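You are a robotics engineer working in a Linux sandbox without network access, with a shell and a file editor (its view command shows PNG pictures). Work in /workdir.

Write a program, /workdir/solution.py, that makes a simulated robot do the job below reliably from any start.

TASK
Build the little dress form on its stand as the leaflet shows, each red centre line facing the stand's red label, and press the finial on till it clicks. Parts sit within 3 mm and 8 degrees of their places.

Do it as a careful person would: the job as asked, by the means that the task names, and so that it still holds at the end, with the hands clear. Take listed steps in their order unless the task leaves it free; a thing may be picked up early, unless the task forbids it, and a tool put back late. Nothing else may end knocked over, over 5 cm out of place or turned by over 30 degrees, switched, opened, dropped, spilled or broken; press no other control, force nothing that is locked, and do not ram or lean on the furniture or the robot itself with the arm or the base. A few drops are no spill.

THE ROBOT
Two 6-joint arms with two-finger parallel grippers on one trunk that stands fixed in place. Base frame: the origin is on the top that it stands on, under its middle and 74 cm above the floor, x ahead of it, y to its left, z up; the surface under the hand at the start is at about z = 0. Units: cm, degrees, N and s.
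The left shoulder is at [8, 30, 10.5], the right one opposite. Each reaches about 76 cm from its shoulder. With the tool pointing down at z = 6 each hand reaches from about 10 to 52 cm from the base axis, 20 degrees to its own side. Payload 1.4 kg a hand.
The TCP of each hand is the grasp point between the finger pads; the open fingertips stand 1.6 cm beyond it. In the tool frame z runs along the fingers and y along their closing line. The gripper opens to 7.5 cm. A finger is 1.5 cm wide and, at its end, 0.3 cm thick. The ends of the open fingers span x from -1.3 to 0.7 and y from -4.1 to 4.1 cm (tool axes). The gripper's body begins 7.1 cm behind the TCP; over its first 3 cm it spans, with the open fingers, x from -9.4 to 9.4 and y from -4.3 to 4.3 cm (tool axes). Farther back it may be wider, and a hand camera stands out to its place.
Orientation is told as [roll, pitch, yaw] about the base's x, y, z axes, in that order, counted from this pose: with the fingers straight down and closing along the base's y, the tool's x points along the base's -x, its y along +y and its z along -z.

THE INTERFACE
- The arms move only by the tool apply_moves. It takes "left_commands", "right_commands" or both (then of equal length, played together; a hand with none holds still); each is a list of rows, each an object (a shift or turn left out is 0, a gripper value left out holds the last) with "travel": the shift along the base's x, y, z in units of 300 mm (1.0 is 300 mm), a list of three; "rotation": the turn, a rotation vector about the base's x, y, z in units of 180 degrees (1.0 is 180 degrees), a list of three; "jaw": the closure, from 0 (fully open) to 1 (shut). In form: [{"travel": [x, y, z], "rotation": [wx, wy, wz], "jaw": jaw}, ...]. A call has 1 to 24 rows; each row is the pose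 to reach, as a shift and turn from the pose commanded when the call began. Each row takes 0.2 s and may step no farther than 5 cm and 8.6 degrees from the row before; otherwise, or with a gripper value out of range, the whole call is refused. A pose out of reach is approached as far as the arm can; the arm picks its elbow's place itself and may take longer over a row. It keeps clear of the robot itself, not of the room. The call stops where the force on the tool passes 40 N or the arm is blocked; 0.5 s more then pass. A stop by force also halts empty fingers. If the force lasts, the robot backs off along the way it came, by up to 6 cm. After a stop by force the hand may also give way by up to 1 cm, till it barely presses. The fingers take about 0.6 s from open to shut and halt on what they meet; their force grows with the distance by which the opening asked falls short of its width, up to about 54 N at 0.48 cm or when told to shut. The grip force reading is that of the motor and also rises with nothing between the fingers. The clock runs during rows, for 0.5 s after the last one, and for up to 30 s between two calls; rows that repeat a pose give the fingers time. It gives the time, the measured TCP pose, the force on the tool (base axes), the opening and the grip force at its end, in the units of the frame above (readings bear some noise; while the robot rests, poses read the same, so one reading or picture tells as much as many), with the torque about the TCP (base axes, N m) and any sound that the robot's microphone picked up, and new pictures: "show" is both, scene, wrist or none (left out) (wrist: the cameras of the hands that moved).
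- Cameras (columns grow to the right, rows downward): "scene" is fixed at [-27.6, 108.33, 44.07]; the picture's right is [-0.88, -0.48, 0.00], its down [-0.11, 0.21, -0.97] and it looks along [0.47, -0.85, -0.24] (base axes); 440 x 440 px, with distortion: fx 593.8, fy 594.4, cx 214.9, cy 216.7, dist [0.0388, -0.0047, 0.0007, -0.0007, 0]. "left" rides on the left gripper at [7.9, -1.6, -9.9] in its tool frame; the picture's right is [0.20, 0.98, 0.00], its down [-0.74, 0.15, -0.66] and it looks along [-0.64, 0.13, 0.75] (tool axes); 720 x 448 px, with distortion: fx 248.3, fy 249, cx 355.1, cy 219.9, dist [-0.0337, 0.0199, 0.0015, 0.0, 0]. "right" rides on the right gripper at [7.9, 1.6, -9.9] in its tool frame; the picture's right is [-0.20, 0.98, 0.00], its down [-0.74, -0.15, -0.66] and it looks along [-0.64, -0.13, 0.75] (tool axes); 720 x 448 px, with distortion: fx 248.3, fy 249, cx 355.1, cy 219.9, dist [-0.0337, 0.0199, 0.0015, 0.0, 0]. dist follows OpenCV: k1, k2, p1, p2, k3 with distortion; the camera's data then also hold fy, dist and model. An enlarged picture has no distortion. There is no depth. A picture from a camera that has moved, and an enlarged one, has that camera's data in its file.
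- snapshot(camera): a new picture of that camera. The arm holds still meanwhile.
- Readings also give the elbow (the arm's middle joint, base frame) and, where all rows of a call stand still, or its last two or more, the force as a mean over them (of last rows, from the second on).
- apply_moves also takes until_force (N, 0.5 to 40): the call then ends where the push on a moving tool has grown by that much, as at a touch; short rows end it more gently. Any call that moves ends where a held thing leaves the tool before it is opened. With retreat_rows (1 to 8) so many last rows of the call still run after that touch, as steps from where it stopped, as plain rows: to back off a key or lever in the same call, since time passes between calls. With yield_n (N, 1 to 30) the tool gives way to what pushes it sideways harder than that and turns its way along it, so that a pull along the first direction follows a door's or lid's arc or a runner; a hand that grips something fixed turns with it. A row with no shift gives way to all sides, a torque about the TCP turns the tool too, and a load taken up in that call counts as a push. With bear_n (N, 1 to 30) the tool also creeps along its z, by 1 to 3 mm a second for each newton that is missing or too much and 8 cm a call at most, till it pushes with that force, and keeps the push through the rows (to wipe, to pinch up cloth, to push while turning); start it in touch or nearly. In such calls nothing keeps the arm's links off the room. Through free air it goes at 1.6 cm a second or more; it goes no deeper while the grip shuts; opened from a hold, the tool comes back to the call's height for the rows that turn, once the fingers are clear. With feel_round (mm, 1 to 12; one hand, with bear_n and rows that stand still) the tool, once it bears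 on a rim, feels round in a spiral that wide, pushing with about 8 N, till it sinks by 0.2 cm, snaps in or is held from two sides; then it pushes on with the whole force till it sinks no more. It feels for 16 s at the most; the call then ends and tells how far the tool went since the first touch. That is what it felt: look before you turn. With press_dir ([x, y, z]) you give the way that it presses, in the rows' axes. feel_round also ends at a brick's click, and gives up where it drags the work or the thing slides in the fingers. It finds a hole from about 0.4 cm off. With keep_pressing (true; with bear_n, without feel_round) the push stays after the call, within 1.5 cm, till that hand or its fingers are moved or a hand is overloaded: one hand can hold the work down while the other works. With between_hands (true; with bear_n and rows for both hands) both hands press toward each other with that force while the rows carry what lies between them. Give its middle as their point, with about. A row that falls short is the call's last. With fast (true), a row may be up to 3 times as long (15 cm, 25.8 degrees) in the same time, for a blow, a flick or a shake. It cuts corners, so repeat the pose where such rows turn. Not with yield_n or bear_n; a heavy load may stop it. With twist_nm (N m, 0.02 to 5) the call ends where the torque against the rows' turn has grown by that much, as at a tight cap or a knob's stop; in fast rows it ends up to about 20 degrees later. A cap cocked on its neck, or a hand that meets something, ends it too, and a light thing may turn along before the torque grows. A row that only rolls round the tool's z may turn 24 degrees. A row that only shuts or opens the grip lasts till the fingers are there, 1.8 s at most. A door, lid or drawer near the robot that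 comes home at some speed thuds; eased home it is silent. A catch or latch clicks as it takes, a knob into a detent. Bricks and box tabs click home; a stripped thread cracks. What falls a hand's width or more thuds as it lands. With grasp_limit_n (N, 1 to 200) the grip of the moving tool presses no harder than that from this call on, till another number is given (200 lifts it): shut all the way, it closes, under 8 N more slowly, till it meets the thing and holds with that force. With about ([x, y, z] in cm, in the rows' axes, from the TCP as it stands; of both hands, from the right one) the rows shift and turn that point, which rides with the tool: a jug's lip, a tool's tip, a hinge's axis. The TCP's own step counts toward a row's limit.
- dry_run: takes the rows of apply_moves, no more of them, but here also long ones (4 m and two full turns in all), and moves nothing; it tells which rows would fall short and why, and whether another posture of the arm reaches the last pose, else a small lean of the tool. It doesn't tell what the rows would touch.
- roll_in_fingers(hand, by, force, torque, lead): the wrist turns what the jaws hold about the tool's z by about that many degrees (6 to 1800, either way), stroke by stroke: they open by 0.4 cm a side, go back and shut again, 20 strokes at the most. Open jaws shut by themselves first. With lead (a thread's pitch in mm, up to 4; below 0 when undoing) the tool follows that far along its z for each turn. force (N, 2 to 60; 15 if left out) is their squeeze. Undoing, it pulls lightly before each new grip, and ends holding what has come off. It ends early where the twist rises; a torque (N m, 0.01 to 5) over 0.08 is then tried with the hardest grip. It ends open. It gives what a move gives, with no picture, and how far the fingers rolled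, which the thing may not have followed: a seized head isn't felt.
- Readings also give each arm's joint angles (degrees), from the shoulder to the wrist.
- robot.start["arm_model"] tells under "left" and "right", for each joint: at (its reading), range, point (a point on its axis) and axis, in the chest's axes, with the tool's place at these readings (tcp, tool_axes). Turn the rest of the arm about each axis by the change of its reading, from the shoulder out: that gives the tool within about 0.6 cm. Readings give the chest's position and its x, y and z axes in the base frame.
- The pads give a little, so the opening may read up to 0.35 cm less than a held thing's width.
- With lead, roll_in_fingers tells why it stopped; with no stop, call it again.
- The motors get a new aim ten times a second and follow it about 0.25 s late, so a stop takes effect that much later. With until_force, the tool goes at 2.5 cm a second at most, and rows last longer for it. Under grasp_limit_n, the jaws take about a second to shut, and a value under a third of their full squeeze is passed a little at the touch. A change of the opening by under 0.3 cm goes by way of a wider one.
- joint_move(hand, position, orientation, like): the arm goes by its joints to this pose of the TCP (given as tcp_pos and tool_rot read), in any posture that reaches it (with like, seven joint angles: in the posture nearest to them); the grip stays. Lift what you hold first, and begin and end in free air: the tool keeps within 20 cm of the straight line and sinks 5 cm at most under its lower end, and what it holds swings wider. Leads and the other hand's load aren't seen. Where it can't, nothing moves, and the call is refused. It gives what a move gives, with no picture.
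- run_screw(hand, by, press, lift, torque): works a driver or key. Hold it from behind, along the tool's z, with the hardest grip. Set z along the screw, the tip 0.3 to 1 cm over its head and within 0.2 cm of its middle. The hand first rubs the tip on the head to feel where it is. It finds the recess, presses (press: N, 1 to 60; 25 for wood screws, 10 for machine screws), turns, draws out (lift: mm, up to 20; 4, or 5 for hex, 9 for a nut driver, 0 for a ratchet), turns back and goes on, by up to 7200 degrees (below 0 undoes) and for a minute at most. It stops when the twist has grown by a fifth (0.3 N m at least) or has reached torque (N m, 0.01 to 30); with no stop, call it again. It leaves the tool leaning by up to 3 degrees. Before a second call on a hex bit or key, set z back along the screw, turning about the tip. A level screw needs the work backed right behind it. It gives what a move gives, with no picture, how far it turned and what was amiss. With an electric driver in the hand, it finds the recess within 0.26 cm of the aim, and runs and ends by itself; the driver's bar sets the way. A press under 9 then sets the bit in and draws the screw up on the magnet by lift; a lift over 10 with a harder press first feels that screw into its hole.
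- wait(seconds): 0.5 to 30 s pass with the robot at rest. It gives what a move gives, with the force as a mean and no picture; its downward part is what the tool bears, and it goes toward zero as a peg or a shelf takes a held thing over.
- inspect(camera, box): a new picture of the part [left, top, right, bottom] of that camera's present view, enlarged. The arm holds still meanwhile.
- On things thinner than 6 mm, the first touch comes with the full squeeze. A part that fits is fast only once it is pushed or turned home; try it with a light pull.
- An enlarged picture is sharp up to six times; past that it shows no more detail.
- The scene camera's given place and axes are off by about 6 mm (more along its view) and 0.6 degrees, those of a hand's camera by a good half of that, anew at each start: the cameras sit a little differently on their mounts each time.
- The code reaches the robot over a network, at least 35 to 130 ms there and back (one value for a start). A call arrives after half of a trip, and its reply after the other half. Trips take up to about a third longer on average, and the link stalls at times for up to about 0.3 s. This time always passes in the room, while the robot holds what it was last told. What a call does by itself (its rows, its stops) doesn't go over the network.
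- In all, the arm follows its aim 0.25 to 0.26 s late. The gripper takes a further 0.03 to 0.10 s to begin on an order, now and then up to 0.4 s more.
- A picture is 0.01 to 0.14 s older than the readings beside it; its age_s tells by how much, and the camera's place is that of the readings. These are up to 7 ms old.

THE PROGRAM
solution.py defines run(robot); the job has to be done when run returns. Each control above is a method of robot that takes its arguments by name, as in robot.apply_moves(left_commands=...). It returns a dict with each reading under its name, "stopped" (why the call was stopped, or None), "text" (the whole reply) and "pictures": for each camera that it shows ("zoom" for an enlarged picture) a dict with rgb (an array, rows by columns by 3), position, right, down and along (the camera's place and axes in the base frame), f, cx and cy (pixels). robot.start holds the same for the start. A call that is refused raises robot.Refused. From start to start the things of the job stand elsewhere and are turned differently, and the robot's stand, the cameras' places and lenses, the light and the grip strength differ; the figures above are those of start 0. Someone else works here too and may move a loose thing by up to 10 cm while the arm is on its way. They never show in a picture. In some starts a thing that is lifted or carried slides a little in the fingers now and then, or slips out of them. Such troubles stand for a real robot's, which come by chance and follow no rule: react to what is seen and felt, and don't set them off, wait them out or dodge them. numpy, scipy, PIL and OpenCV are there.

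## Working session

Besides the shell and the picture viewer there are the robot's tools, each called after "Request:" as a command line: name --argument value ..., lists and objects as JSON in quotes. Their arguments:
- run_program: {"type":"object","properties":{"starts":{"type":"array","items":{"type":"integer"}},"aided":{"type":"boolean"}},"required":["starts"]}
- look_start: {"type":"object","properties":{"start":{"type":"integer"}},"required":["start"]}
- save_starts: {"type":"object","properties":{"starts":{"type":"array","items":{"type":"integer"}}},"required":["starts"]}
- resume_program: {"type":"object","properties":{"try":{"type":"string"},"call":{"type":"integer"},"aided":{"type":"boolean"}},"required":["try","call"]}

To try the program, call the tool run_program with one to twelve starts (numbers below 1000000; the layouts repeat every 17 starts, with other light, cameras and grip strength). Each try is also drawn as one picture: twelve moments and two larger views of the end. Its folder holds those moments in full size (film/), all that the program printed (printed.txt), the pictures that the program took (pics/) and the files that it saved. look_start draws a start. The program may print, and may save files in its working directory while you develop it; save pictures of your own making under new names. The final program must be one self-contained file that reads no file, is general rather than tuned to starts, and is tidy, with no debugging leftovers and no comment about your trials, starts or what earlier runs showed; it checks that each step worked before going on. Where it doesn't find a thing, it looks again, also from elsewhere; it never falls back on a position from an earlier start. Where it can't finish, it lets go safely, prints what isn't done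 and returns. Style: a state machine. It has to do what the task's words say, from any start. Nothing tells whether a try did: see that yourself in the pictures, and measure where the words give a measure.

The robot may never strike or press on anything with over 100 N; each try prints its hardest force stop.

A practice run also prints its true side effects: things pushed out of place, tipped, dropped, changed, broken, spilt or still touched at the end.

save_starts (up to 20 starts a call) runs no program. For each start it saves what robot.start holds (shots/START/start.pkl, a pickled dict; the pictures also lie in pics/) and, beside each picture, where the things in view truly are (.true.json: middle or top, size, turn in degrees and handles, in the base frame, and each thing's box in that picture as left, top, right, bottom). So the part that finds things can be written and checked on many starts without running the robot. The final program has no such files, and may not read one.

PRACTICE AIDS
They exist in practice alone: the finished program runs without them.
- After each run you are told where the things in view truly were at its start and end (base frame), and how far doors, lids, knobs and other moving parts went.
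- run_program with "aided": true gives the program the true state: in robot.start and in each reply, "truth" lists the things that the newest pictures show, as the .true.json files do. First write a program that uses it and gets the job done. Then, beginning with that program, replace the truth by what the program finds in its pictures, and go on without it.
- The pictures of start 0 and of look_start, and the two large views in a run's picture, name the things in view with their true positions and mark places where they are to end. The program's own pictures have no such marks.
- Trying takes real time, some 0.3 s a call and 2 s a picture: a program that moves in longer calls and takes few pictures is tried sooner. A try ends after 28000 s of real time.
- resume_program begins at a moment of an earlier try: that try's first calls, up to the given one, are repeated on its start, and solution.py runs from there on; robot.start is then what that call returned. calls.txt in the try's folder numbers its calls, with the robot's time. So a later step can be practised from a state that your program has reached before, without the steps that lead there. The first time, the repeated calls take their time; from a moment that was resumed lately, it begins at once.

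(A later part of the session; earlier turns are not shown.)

View /workdir/v/a.png

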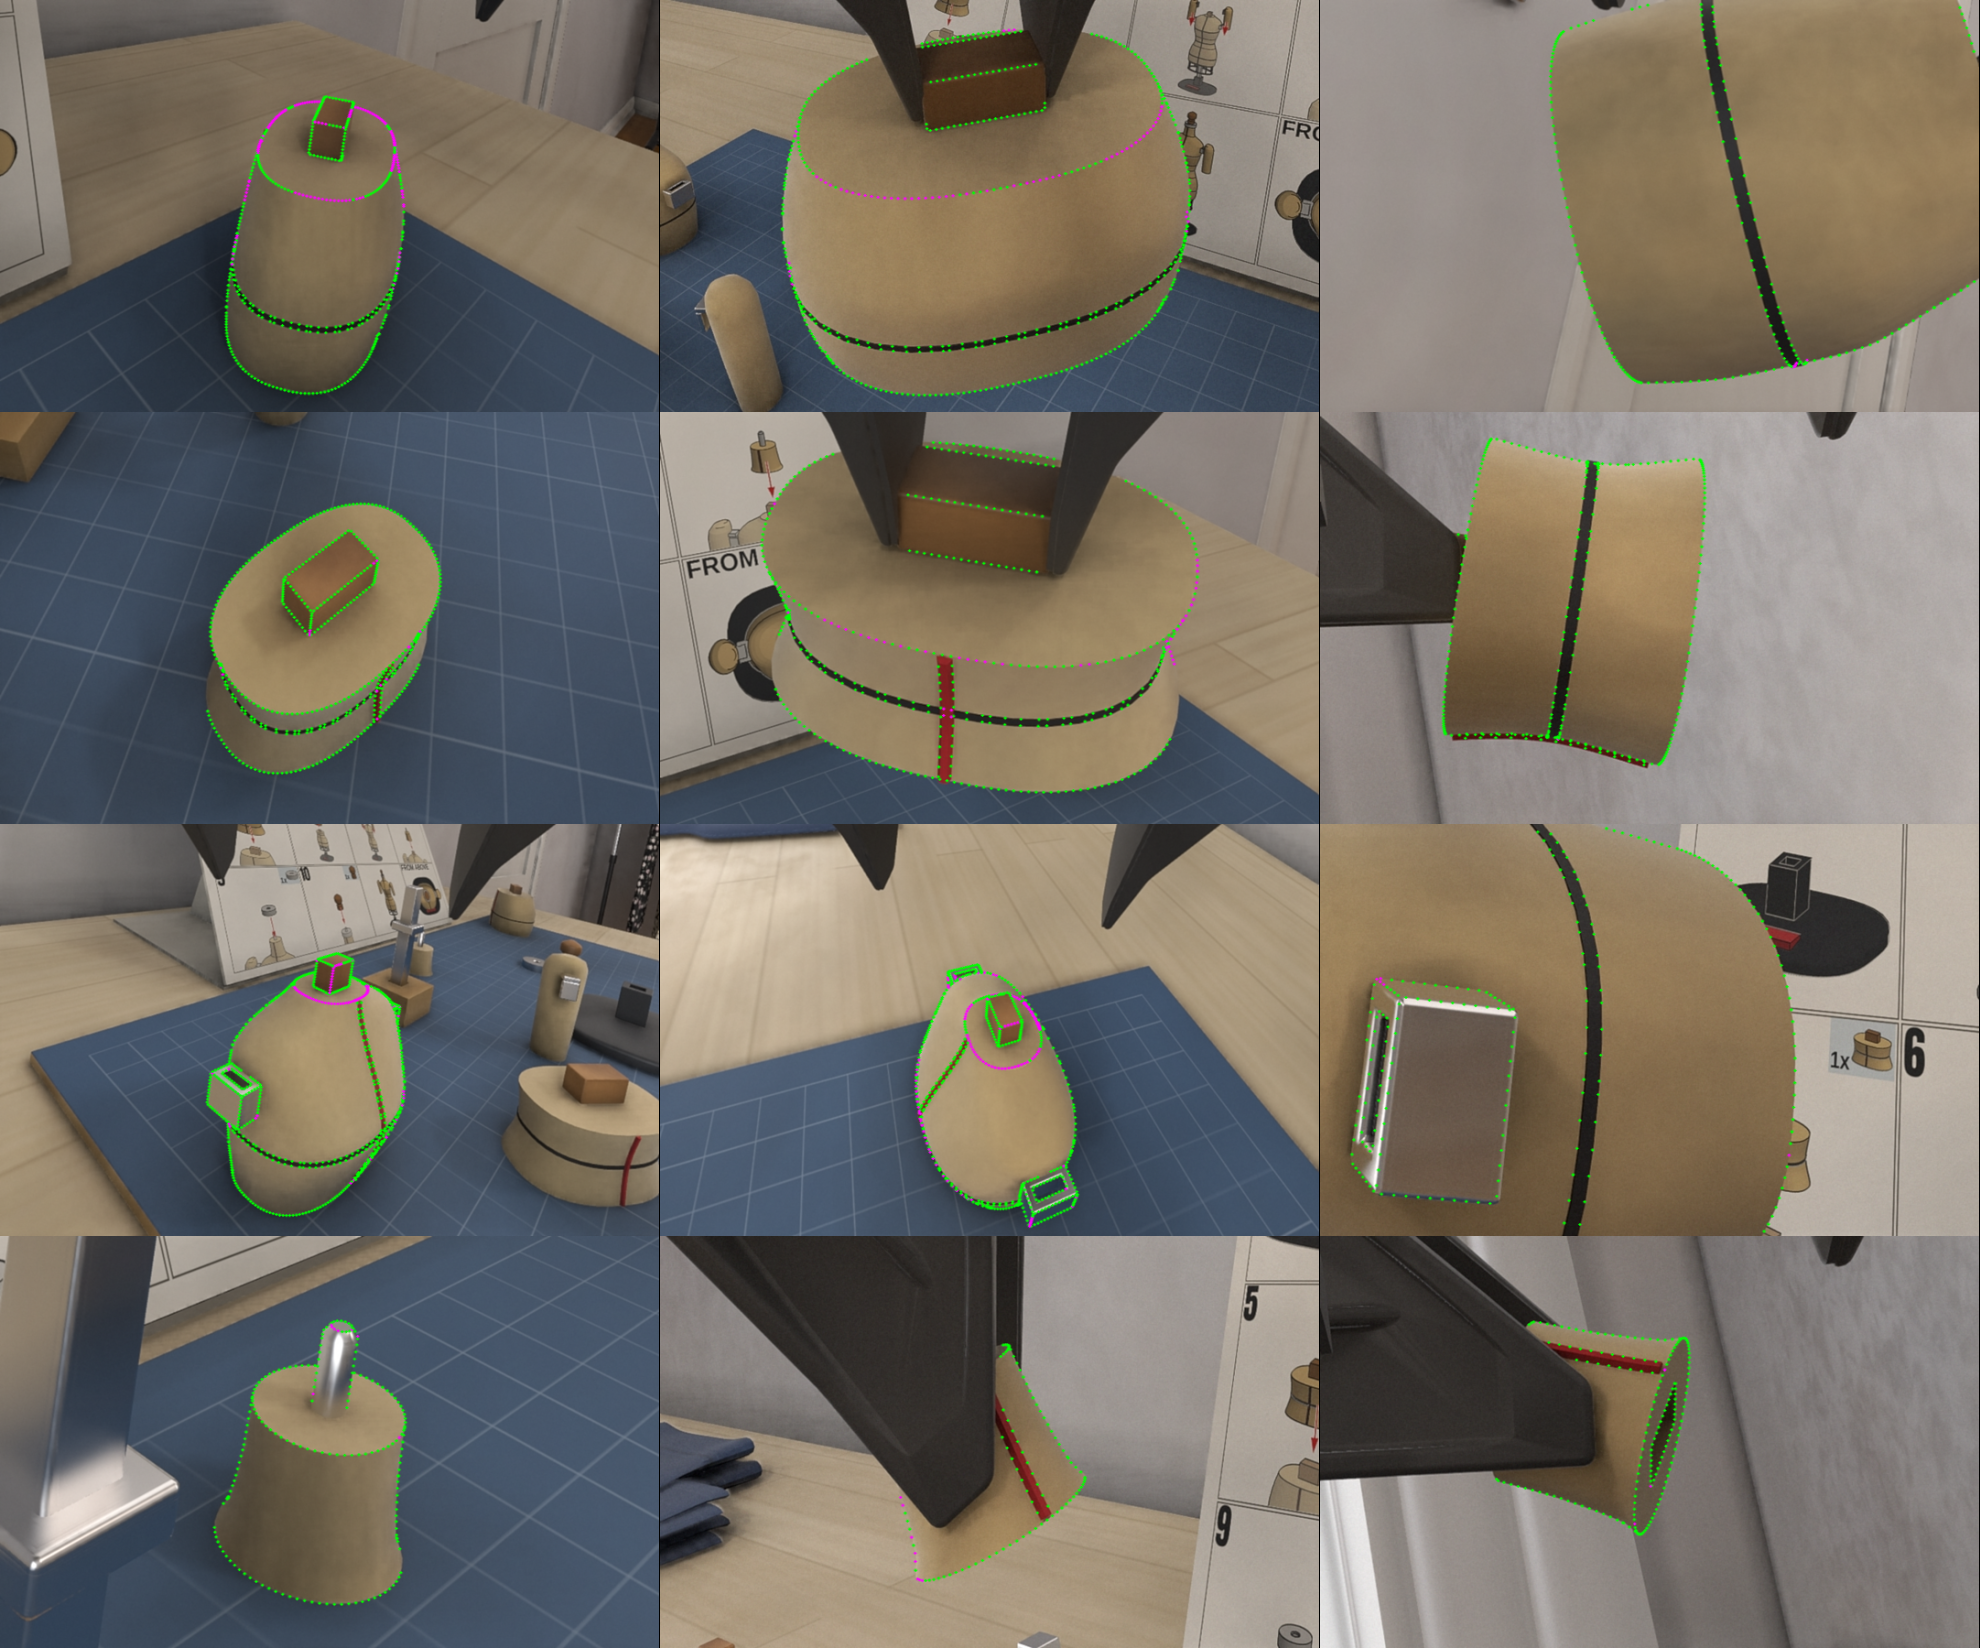

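```bash
cd /workdir && ls -la . src runs && wc -l src/*.py *.py && cat mk.sh && cat src/a_geom.py src/b_view.py
```

```text
.:
total 17052
drwxr-xr-x  8 agent agent     4096 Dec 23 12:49 .
drwxr-xr-x 22 root  root      4096 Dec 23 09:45 ..
-rw-r--r--  1 agent agent      323 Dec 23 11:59 dev.py
-rw-r--r--  1 agent agent     1303 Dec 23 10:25 e1.py
-rw-r--r--  1 agent agent     1438 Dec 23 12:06 e2.py
-rw-r--r--  1 agent agent     2671 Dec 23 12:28 e3.py
-rw-r--r--  1 agent agent     3671 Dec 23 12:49 fitshape.py
-rw-r--r--  1 agent agent 17212908 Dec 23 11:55 g006.pkl
-rw-r--r--  1 agent agent     5911 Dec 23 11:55 grid.py
-rw-r--r--  1 agent agent     6374 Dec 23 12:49 init.json
-rw-r--r--  1 agent agent     2660 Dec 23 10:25 kin.py
-rw-r--r--  1 agent agent      732 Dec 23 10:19 lay.py
-rw-r--r--  1 agent agent     1996 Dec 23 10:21 lib0.py
-rw-r--r--  1 agent agent     1311 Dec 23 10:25 lib1.py
-rwxr-xr-x  1 agent agent       56 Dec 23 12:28 mk.sh
-rw-r--r--  1 agent agent      785 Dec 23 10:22 mont.py
drwxr-xr-x  2 agent agent     4096 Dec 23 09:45 pics
drwxr-xr-x 11 agent agent     4096 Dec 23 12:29 runs
-rw-r--r--  1 agent agent     6598 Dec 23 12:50 shapes.json
-rw-r--r--  1 agent agent     2937 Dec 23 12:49 shapes_dev.py
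drwxr-xr-x 19 agent agent     4096 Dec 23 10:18 shots
-rw-r--r--  1 agent agent    69663 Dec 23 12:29 solution.py
drwxr-xr-x  2 agent agent     4096 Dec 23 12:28 src
drwxr-xr-x  3 agent agent     4096 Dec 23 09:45 start0
-rw-r--r--  1 agent agent      740 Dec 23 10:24 t1.py
-rw-r--r--  1 agent agent     1045 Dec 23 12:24 t10.py
-rw-r--r--  1 agent agent     2614 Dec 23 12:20 t11.py
-rw-r--r--  1 agent agent      794 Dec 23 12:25 t12.py
-rw-r--r--  1 agent agent      190 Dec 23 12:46 t13.py
-rw-r--r--  1 agent agent     1229 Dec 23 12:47 t14.py
-rw-r--r--  1 agent agent      182 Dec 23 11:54 t2.py
-rw-r--r--  1 agent agent     1978 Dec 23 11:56 t3.py
-rw-r--r--  1 agent agent     1685 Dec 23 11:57 t4.py
-rw-r--r--  1 agent agent      646 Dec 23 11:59 t5.py
-rw-r--r--  1 agent agent      481 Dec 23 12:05 t6.py
-rw-r--r--  1 agent agent      668 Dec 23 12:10 t7.py
-rw-r--r--  1 agent agent     1223 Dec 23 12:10 t8.py
-rw-r--r--  1 agent agent     2034 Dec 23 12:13 t9.py
drwxr-xr-x  2 agent agent     4096 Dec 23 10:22 v
-rw-r--r--  1 agent agent     4035 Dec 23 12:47 viz.py
-rw-r--r--  1 agent agent     3422 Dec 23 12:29 xlib.py

runs:
total 44
drwxr-xr-x 11 agent agent 4096 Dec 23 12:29 .
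drwxr-xr-x  8 agent agent 4096 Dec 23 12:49 ..
drwxr-xr-x  3 agent agent 4096 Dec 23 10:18 002_start1
drwxr-xr-x  4 agent agent 4096 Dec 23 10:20 003_start11
drwxr-xr-x  4 agent agent 4096 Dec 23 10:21 004_start11
drwxr-xr-x  4 agent agent 4096 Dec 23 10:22 005_start11
drwxr-xr-x  4 agent agent 4096 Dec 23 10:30 006_start11
drwxr-xr-x  4 agent agent 4096 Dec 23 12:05 007_start3
drwxr-xr-x  4 agent agent 4096 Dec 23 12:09 008_start10
drwxr-xr-x  4 agent agent 4096 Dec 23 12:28 009_start3
drwxr-xr-x  4 agent agent 4096 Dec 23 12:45 010_start3

src:
total 84
drwxr-xr-x 2 agent agent  4096 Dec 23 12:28 .
drwxr-xr-x 8 agent agent  4096 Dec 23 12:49 ..
-rw-r--r-- 1 agent agent  7591 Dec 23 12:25 a_geom.py
-rw-r--r-- 1 agent agent  9203 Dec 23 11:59 b_view.py
-rw-r--r-- 1 agent agent  9619 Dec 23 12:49 c_shape.py
-rw-r--r-- 1 agent agent  4462 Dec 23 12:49 d_parts.py
-rw-r--r-- 1 agent agent  7366 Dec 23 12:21 e_fit.py
-rw-r--r-- 1 agent agent  6361 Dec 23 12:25 f_room.py
-rw-r--r-- 1 agent agent  7700 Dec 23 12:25 g_rig.py
-rw-r--r-- 1 agent agent 10870 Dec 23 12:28 h_plan.py
   219 src/a_geom.py
   201 src/b_view.py
   200 src/c_shape.py
    76 src/d_parts.py
   154 src/e_fit.py
   127 src/f_room.py
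   179 src/g_rig.py
   223 src/h_plan.py
     4 dev.py
    25 e1.py
    32 e2.py
    37 e3.py
    62 fitshape.py
   107 grid.py
    48 kin.py
    14 lay.py
    43 lib0.py
    28 lib1.py
    16 mont.py
    35 shapes_dev.py
  1466 solution.py
    15 t1.py
    20 t10.py
    45 t11.py
    12 t12.py
     5 t13.py
    19 t14.py
     4 t2.py
    37 t3.py
    29 t4.py
    13 t5.py
     7 t6.py
    13 t7.py
    17 t8.py
    27 t9.py
    68 viz.py
    51 xlib.py
  3678 total
#!/bin/bash
cat src/[a-y]_*.py xlib.py $1 > solution.py
"""Builds the little dress form on its stand.

Lengths are in cm and angles in degrees unless a name says otherwise; a pose is a 4 x 4 matrix.
The readings of the arms are some degrees off, so every hand camera is located on the grid of the
project board, the arms are calibrated from that, and parts are measured by fitting their outlines.
"""
import functools
import itertools

import cv2
import numpy as np
from scipy import ndimage
from scipy.sparse.csgraph import dijkstra
from scipy.spatial import ConvexHull
from scipy.spatial.distance import cdist
from scipy.spatial.transform import Rotation

# ---------------------------------------------------------------- poses

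EX, EY, EZ = np.eye(3)
HANDS = ('left', 'right')
SIDE = {'left': 1, 'right': -1}
OTHER = {'left': 'right', 'right': 'left'}
FINGERS_DOWN = np.diag([-1.0, 1.0, -1.0])


def spin(w):
    """Rotation matrix of a rotation vector in radians."""
    return cv2.Rodrigues(np.asarray(w, float))[0]


def spin_vector(R):
    return Rotation.from_matrix(R).as_rotvec()


def rx(a):
    return spin(np.radians(a) * EX)


def ry(a):
    return spin(np.radians(a) * EY)


def rz(a):
    return spin(np.radians(a) * EZ)


def pose(p=(0, 0, 0), R=None):
    T = np.eye(4)
    T[:3, 3] = p
    if R is not None:
        T[:3, :3] = R
    return T


def inverse(T):
    return pose(-T[:3, :3].T @ T[:3, 3], T[:3, :3].T)


def carry(T, points):
    return np.asarray(points, float) @ T[:3, :3].T + T[:3, 3]


def shifted(T, d):
    return pose(T[:3, 3] + d, T[:3, :3])


def nudged(T, d):
    """The pose turned about its own origin by d[:3] (radians) and shifted by d[3:], in base axes."""
    return pose(T[:3, 3] + d[3:], spin(d[:3]) @ T[:3, :3])


def difference(A, B):
    """The nudge that takes pose B to pose A."""
    return np.r_[spin_vector(A[:3, :3] @ B[:3, :3].T), A[:3, 3] - B[:3, 3]]


def apart(A, B):
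    """Distance and angle between two poses."""
    d = difference(A, B)
    return np.linalg.norm(d[3:]), np.degrees(np.linalg.norm(d[:3]))


def unit(v):
    return v / np.maximum(np.linalg.norm(v, axis=-1, keepdims=True), 1e-12)


def wrap(a):
    return (a + 180) % 360 - 180


def yaw_of(T):
    return np.degrees(np.arctan2(T[1, 0] - T[0, 1], T[0, 0] + T[1, 1]))


def lean_of(T):
    return np.degrees(np.arccos(np.clip(T[2, 2], -1, 1)))


def aim(heading, tilt):
    """Tool axes: closing line level, fingers swung from straight down towards the heading."""
    return rz(heading) @ ry(-tilt) @ FINGERS_DOWN


def turn_between(a, b):
    axis = np.cross(a, b)
    return spin(unit(axis) * np.arctan2(np.linalg.norm(axis), a @ b))


# ---------------------------------------------------------------- the arms' kinematics

JOINT_LOW = np.array([-148.0, -88, 2, -88, 2, -118])
JOINT_HIGH = np.array([173.0, 118, 175, 88, 178, 118])
UPPER_ARM, FOREARM, FOREARM_KINK, WRIST, HAND, HAND_OFFSET = 26.4, 25.22, 13.76, 7.54, 16.48, 4.4
TURRET = np.array([6.0, 30.0, 10.5])


def forward(hand, q):
    """The tool's pose, and the places of shoulder, elbow, wrist, knuckle and wrist motor."""
    side = SIDE[hand]
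    R = rz(-side * q[0])
    fore, tip = np.radians([q[1] + q[2] - FOREARM_KINK, q[1]])
    shoulder = TURRET * [1, side, 1] + 2 * R[:, 0]
    elbow = shoulder + UPPER_ARM * R @ [np.sin(tip), 0, np.cos(tip)]
    wrist = elbow + FOREARM * R @ [np.sin(fore), 0, np.cos(fore)]
    R = R @ ry(q[1] + q[2] + q[3] - 180)
    knuckle = wrist - WRIST * R[:, 2]
    joints = np.array([shoulder, elbow, wrist, knuckle, knuckle + 5 * R[:, 0]])
    R = R @ rx(side * (q[4] - 90)) @ rz(side * q[5])
    return pose(knuckle - R @ [HAND_OFFSET, 0, HAND], R @ FINGERS_DOWN), joints


def joints_for(hand, T, stretch=0.96):
    """Joint angles for one tool pose or a stack of them; NaN where the arm is too short."""
    side = SIDE[hand]
    W = T[..., :3, 3] - HAND_OFFSET * T[..., :3, 0] - HAND * T[..., :3, 2] - TURRET * [1, side, 1]
    turn = np.arctan2(W[..., 1], W[..., 0])
    c, s = np.cos(turn)[..., None], np.sin(turn)[..., None]
    M = T[..., :3, :3] * np.diag(FINGERS_DOWN)
    out, across, up = c * M[..., 0, :] + s * M[..., 1, :], c * M[..., 1, :] - s * M[..., 0, :], M[..., 2, :]
    pitch = np.arctan2(out[..., 2], up[..., 2])
    r = np.hypot(W[..., 0], W[..., 1]) - 2 + WRIST * np.sin(pitch)
    z = W[..., 2] + WRIST * np.cos(pitch)
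    cosine = (r * r + z * z - UPPER_ARM ** 2 - FOREARM ** 2) / (2 * UPPER_ARM * FOREARM)
    bend = np.arccos(np.where(np.abs(cosine) < stretch, np.clip(cosine, -1, 1), np.nan))
    lift = np.arctan2(r, z) - np.arctan2(FOREARM * np.sin(bend), UPPER_ARM + FOREARM * np.cos(bend))
    q = np.stack([-side * turn, lift, bend, pitch - lift - bend, -side * np.arcsin(np.clip(across[..., 2], -1, 1)),
                  side * np.arctan2(across[..., 0], across[..., 1])], -1)
    return np.degrees(q) + [0, 0, FOREARM_KINK, 180 - FOREARM_KINK, 90, 0]


def joint_room(q):
    """Degrees left to the nearest joint stop."""
    return np.nan_to_num(np.minimum(q - JOINT_LOW, JOINT_HIGH - q).min(-1), nan=-99.0)


class ArmModel:
    """Maps motor readings to the true poses of camera and fingers; learns from located pictures."""
    SPREAD = np.r_[[2.5] * 6, [0.4] * 4, [0.5] * 3, [1.0] * 3, [0.35] * 3, [0.8, 0.8, 1.5]]
    REST = np.array([0.0, 10, 80, 65])
    NOISE = np.r_[np.radians([0.1] * 3), [0.045] * 3]

    def __init__(self, hand, mount):
        self.hand = hand
        self.mount = mount
        self.eye = mount.copy()
        self.errors = np.zeros(len(self.SPREAD))
        self.covariance = np.diag(self.SPREAD ** 2)
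        self.sightings = []

    def camera(self, q, errors=None):
        e = self.errors if errors is None else errors
        bent = q + e[:6]
        bent[1:5] += e[6:10] * np.radians(q[1:5] - np.r_[self.REST[1:], 90])
        T = forward(self.hand, bent)[0] @ pose(e[16:19], spin(np.radians(e[19:22]))) @ self.mount
        foot = TURRET * [1, SIDE[self.hand], 0]
        return pose(foot + e[10:13], spin(np.radians(e[13:16]))) @ shifted(T, -foot)

    def tool(self, q):
        return self.camera(q) @ inverse(self.eye)

    def joints(self, T):
        """Motor angles that truly bring the fingers to T."""
        read = T
        for _ in range(3):
            q = joints_for(self.hand, read)
            if np.isnan(q).any():
                return q
            read = read @ inverse(self.tool(q)) @ T
        return joints_for(self.hand, read)

    def slopes(self, q):
        T = self.camera(q)
        return np.array([difference(self.camera(q, self.errors + step), T)
                         for step in np.eye(len(self.errors)) * 1e-3]).T / 1e-3

    def doubt(self, q):
        """Covariance of the predicted camera pose."""
        J = self.slopes(q)
        return J @ self.covariance @ J.T + np.diag(self.NOISE ** 2)

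    def learn(self, q, T, covariance):
        weight = np.linalg.inv(covariance + np.diag(self.NOISE ** 2))
        self.sightings.append([q, T, weight, self.slopes(q)])
        early = len(self.sightings) < 8
        for _ in range(2 if early else 1):
            H = np.diag(self.SPREAD ** -2.0)
            g = -H @ self.errors
            for sighting in self.sightings:
                if early:
                    sighting[3] = self.slopes(sighting[0])
                at, seen, W, J = sighting
                r = difference(seen, self.camera(at))
                W = W if early else W / max(1, r @ W @ r / 15)
                H += J.T @ W @ J
                g += J.T @ W @ r
            self.covariance = np.linalg.inv(H)
            self.errors = self.errors + self.covariance @ g


# ---------------------------------------------------------------- pictures and the board's grid

BOARD_TOP = 0.6
BOARD_HALF = np.array([19.0, 34.0])
GRID = 2.0


class Lens:
    """One picture with its projection."""

    def __init__(self, picture):
        self.rgb = picture['rgb']
        self.f = np.array([picture['f'], picture.get('fy', picture['f'])])
        self.centre = np.array([picture['cx'], picture['cy']])
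        self.distortion = picture.get('dist')
        self.size = np.array(self.rgb.shape[1::-1])
        self.blurred = {}

    def pixels(self, C):
        xy = C[..., :2] / np.maximum(C[..., 2:], 1e-3)
        if self.distortion is not None:
            k1, k2, p1, p2, k3 = self.distortion
            x, y = xy[..., 0], xy[..., 1]
            r2 = np.minimum(x * x + y * y, 3.5)
            g = 1 + r2 * (k1 + r2 * (k2 + r2 * k3))
            xy = xy * g[..., None] + np.stack([2 * p1 * x * y + p2 * (r2 + 2 * np.minimum(x * x, 4)),
                                               p1 * (r2 + 2 * np.minimum(y * y, 4)) + 2 * p2 * x * y], -1)
        return xy * self.f + self.centre

    def rays(self, uv):
        C = np.c_[(uv - self.centre) / self.f, np.ones(len(uv))]
        if self.distortion is not None:
            for _ in range(7):
                C[:, :2] += 0.85 * (uv - self.pixels(C)) / self.f
        return C

    def shows(self, uv, border=2):
        return ((uv >= border) & (uv <= self.size - 1 - border)).all(-1)

    def tones(self, sigma):
        """The smoothed logarithm of the colours."""
        if sigma not in self.blurred:
            if len(self.blurred) > 2:
                self.blurred.clear()
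            self.blurred[sigma] = np.log(cv2.GaussianBlur(self.rgb.astype('f4'), (0, 0), sigma) + 12)
        return self.blurred[sigma]


def stated_pose(picture):
    u, _, v = np.linalg.svd(np.c_[picture['right'], picture['down'], picture['along']])
    return pose(picture['position'], u @ v)


def sample(image, uv):
    flat = uv.reshape(-1, 1, 2).astype('f4')
    pieces = [cv2.remap(image, flat[i:i + 30000], None, cv2.INTER_LINEAR, borderMode=cv2.BORDER_REPLICATE)
              for i in range(0, len(flat), 30000)]
    return np.concatenate(pieces or [np.zeros(0)]).reshape(uv.shape[:-1] + image.shape[2:])


def blueness(lens):
    tones = lens.tones(1.0)
    return tones[..., 2] - tones[..., 0]


def crest_points(lens, strength, angle, where):
    """Rays through the crest of a response, and normals of the planes that hold its lines."""
    y, x = np.nonzero(where)
    uv = np.c_[x, y].astype(float)
    n = np.c_[np.cos(angle[y, x]), np.sin(angle[y, x])]
    middle, before, after = strength[y, x], sample(strength, uv - n), sample(strength, uv + n)
    crest = (middle >= before) & (middle > after)
    offset = np.clip(0.5 * (before - after) / np.minimum(before + after - 2 * middle, -1e-9), -0.6, 0.6)
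    uv, n = (uv + n * offset[:, None])[crest], n[crest]
    C = lens.rays(uv)
    return C, unit(np.cross(C, lens.rays(uv + n[:, ::-1] * [-1, 1])))


def board_marks(lens):
    """Points on the grid's lines and on the border of the blue."""
    blue = cv2.erode((blueness(lens) > 0.2).astype('u1'), np.ones((7, 7), 'u1'))
    inside = blue > 0
    if inside.sum() < 500:
        return None
    rgb = lens.rgb.astype('f4')
    grey = cv2.GaussianBlur(np.log(rgb[..., 0] + rgb[..., 1] + 10), (0, 0), 1.0)
    xx, yy, xy = (cv2.Sobel(grey, cv2.CV_32F, *order) / 4 for order in ((2, 0), (0, 2), (1, 1)))
    spread = np.hypot((xx - yy) / 2, xy)
    ridge = spread - (xx + yy) / 2
    weight = np.maximum(ridge, 0) * inside
    a, b, m = (cv2.GaussianBlur(part * weight, (0, 0), 2.5) for part in ((yy - xx) / 2, -xy, spread))
    least = max(0.004, 3 * np.median(np.abs(xx + yy)[inside]))
    lines = crest_points(lens, ridge, np.arctan2(b, a) / 2, inside & (ridge > least) & (np.hypot(a, b) > 0.6 * m))
    red = cv2.GaussianBlur(rgb[..., 0], (0, 0), 0.9)
    gx, gy = cv2.Sobel(red, cv2.CV_32F, 1, 0) / 8, cv2.Sobel(red, cv2.CV_32F, 0, 1) / 8
    angle = np.arctan2(cv2.GaussianBlur(2 * gx * gy, (0, 0), 2), cv2.GaussianBlur(gx * gx - gy * gy, (0, 0), 2)) / 2
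    steep = np.hypot(gx, gy)
    border = (cv2.dilate(blue, np.ones((11, 11), 'u1')) > 0) & ~inside & (steep > 5)
    return lines, crest_points(lens, steep, angle, border)


def ground_points(C, T, z=BOARD_TOP):
    D = C @ T[:3, :3].T
    return T[:3, 3] + D * ((z - T[2, 3]) / np.minimum(D[:, 2], -1e-3))[:, None]


class GridFit:
    """Locates a camera on the board's grid; poses here are in the board's own frame."""
    CORNER = GRID - BOARD_HALF

    def __init__(self, lens, marks, guess, slack):
        (C, N), self.border = marks
        keep = (np.abs(ground_points(C, guess)[:, :2]) < BOARD_HALF + slack).all(1)
        along = np.abs(N @ guess[:3, :3].T)[:, :2]
        keep &= along.min(1) < 0.25
        self.C, self.axis = C[keep], along[keep].argmax(1)
        self.rows = np.arange(len(self.C))
        self.f = lens.f[0]
        self.guess = guess

    def misses(self, T):
        """Pixels from each mark to the nearest grid line, and their slopes."""
        corner = self.CORNER[self.axis]
        line = corner + GRID * np.round((ground_points(self.C, T)[self.rows, self.axis] - corner) / GRID)
        to_line = np.zeros((len(line), 3))
        to_line[self.rows, self.axis] = line - T[self.axis, 3]
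        to_line[:, 2] = BOARD_TOP - T[2, 3]
        direction = np.eye(3)[1 - self.axis]
        M, D = np.cross(to_line, direction), self.C @ T[:3, :3].T
        scale = self.f / np.linalg.norm((M @ T[:3, :3])[:, :2], axis=1)
        return (M * D).sum(1) * scale, np.c_[np.cross(D, M), np.cross(D, direction)] * scale[:, None]

    def refine(self, T, widths=(2.5, 2, 1.5, 1, 1, 0.7, 0.5, 0.5, 0.5)):
        for width in widths:
            e, J = self.misses(T)
            w = 1 / (1 + (e / width) ** 2) ** 2
            H = (J.T * w) @ J + np.diag([10, 10, 10, 0.1, 0.1, 0.1])
            T = nudged(T, -np.linalg.solve(H, (J.T * w) @ e))
        return T, np.linalg.inv(H), np.mean(np.abs(e) < 0.6)

    def search(self, turn, rise, count=4):
        """Poses near the guess under which the marks fall into step with the grid."""
        thin = slice(None, None, max(1, len(self.C) // 500))
        C, axis = self.C[thin], self.axis[thin]
        heights = self.guess[2, 3] - BOARD_TOP + np.arange(-rise, rise + 0.01, 0.2)
        angles = np.radians(np.arange(-turn, turn + 0.01, 1.0))
        found = []
        for w in itertools.product(angles, repeat=3):
            if np.linalg.norm(w) > np.radians(turn) + 1e-6:
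                continue
            R = spin(w) @ self.guess[:3, :3]
            D = C @ R.T
            slope = (D[np.arange(len(D)), axis] / np.maximum(-D[:, 2], 0.01)).astype('f4')
            phase = (2 * np.pi / GRID * heights).astype('f4')[:, None] * slope
            groups = np.c_[axis == 0, axis == 1].astype('f4')
            sums = np.cos(phase) @ groups + 1j * (np.sin(phase) @ groups)
            best = np.abs(sums).sum(1).argmax()
            xy = self.CORNER - np.angle(sums[best]) * GRID / (2 * np.pi)
            found.append((np.abs(sums[best]).sum(), pose([*xy, heights[best] + BOARD_TOP], R)))
        return [T for _, T in sorted(found, key=lambda item: -item[0])[:count]]

    def pick_square(self, T, doubt):
        """Settles by how many squares the pose is off, from the board's border and the guess."""
        T = shifted(T, np.r_[GRID * np.round((self.guess[:2, 3] - T[:2, 3]) / GRID), 0])
        rays, normals = self.border
        edge, marks = ground_points(rays, T), ground_points(self.C, T)[np.abs(self.misses(T)[0]) < 0.6]
        steps = GRID * np.arange(-2, 3)
        for a in (0, 1):
            on_line = edge[np.abs(normals @ T[1 - a, :3]) < 0.06, a]
            votes = [(np.abs(np.abs(on_line + s) - BOARD_HALF[a]) < 0.7).sum()
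                     - (np.abs(marks[:, a] + s) > BOARD_HALF[a] - GRID + 0.3).sum()
                     - 6 * (T[a, 3] + s - self.guess[a, 3]) ** 2 / doubt[3 + a, 3 + a] for s in steps]
            T[a, 3] += steps[np.argmax(votes)]
        return T


def locate_on_board(lens, guess, doubt, board):
    """The camera's true pose and its covariance, or None where the grid doesn't show well enough."""
    marks = board_marks(lens)
    if marks is None:
        return None
    axes = np.kron(np.eye(2), board[:3, :3])
    doubt = axes.T @ doubt @ axes
    turn = np.degrees(np.sqrt(np.diag(doubt)[:3].max()))
    grid = GridFit(lens, marks, inverse(board) @ guess, 1 + 2 * turn)
    if len(grid.C) < 200 or min((grid.axis == 0).sum(), (grid.axis == 1).sum()) < 40:
        return None
    T, covariance, share = grid.refine(grid.guess)
    if share < 0.8:
        starts = grid.search(int(np.clip(np.ceil(2.5 * turn), 2, 8)), np.clip(2 * turn, 0.6, 2.4))
        T, covariance, share = max((grid.refine(start) for start in starts), key=lambda fit: fit[2])
    if share < 0.8:
        return None
    T = grid.pick_square(T, doubt)
    covariance = covariance * 0.6
    off = difference(T, grid.guess)
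    if off @ np.linalg.solve(doubt + covariance, off) > 400:
        return None
    return board @ T, axes @ covariance @ axes.T
```

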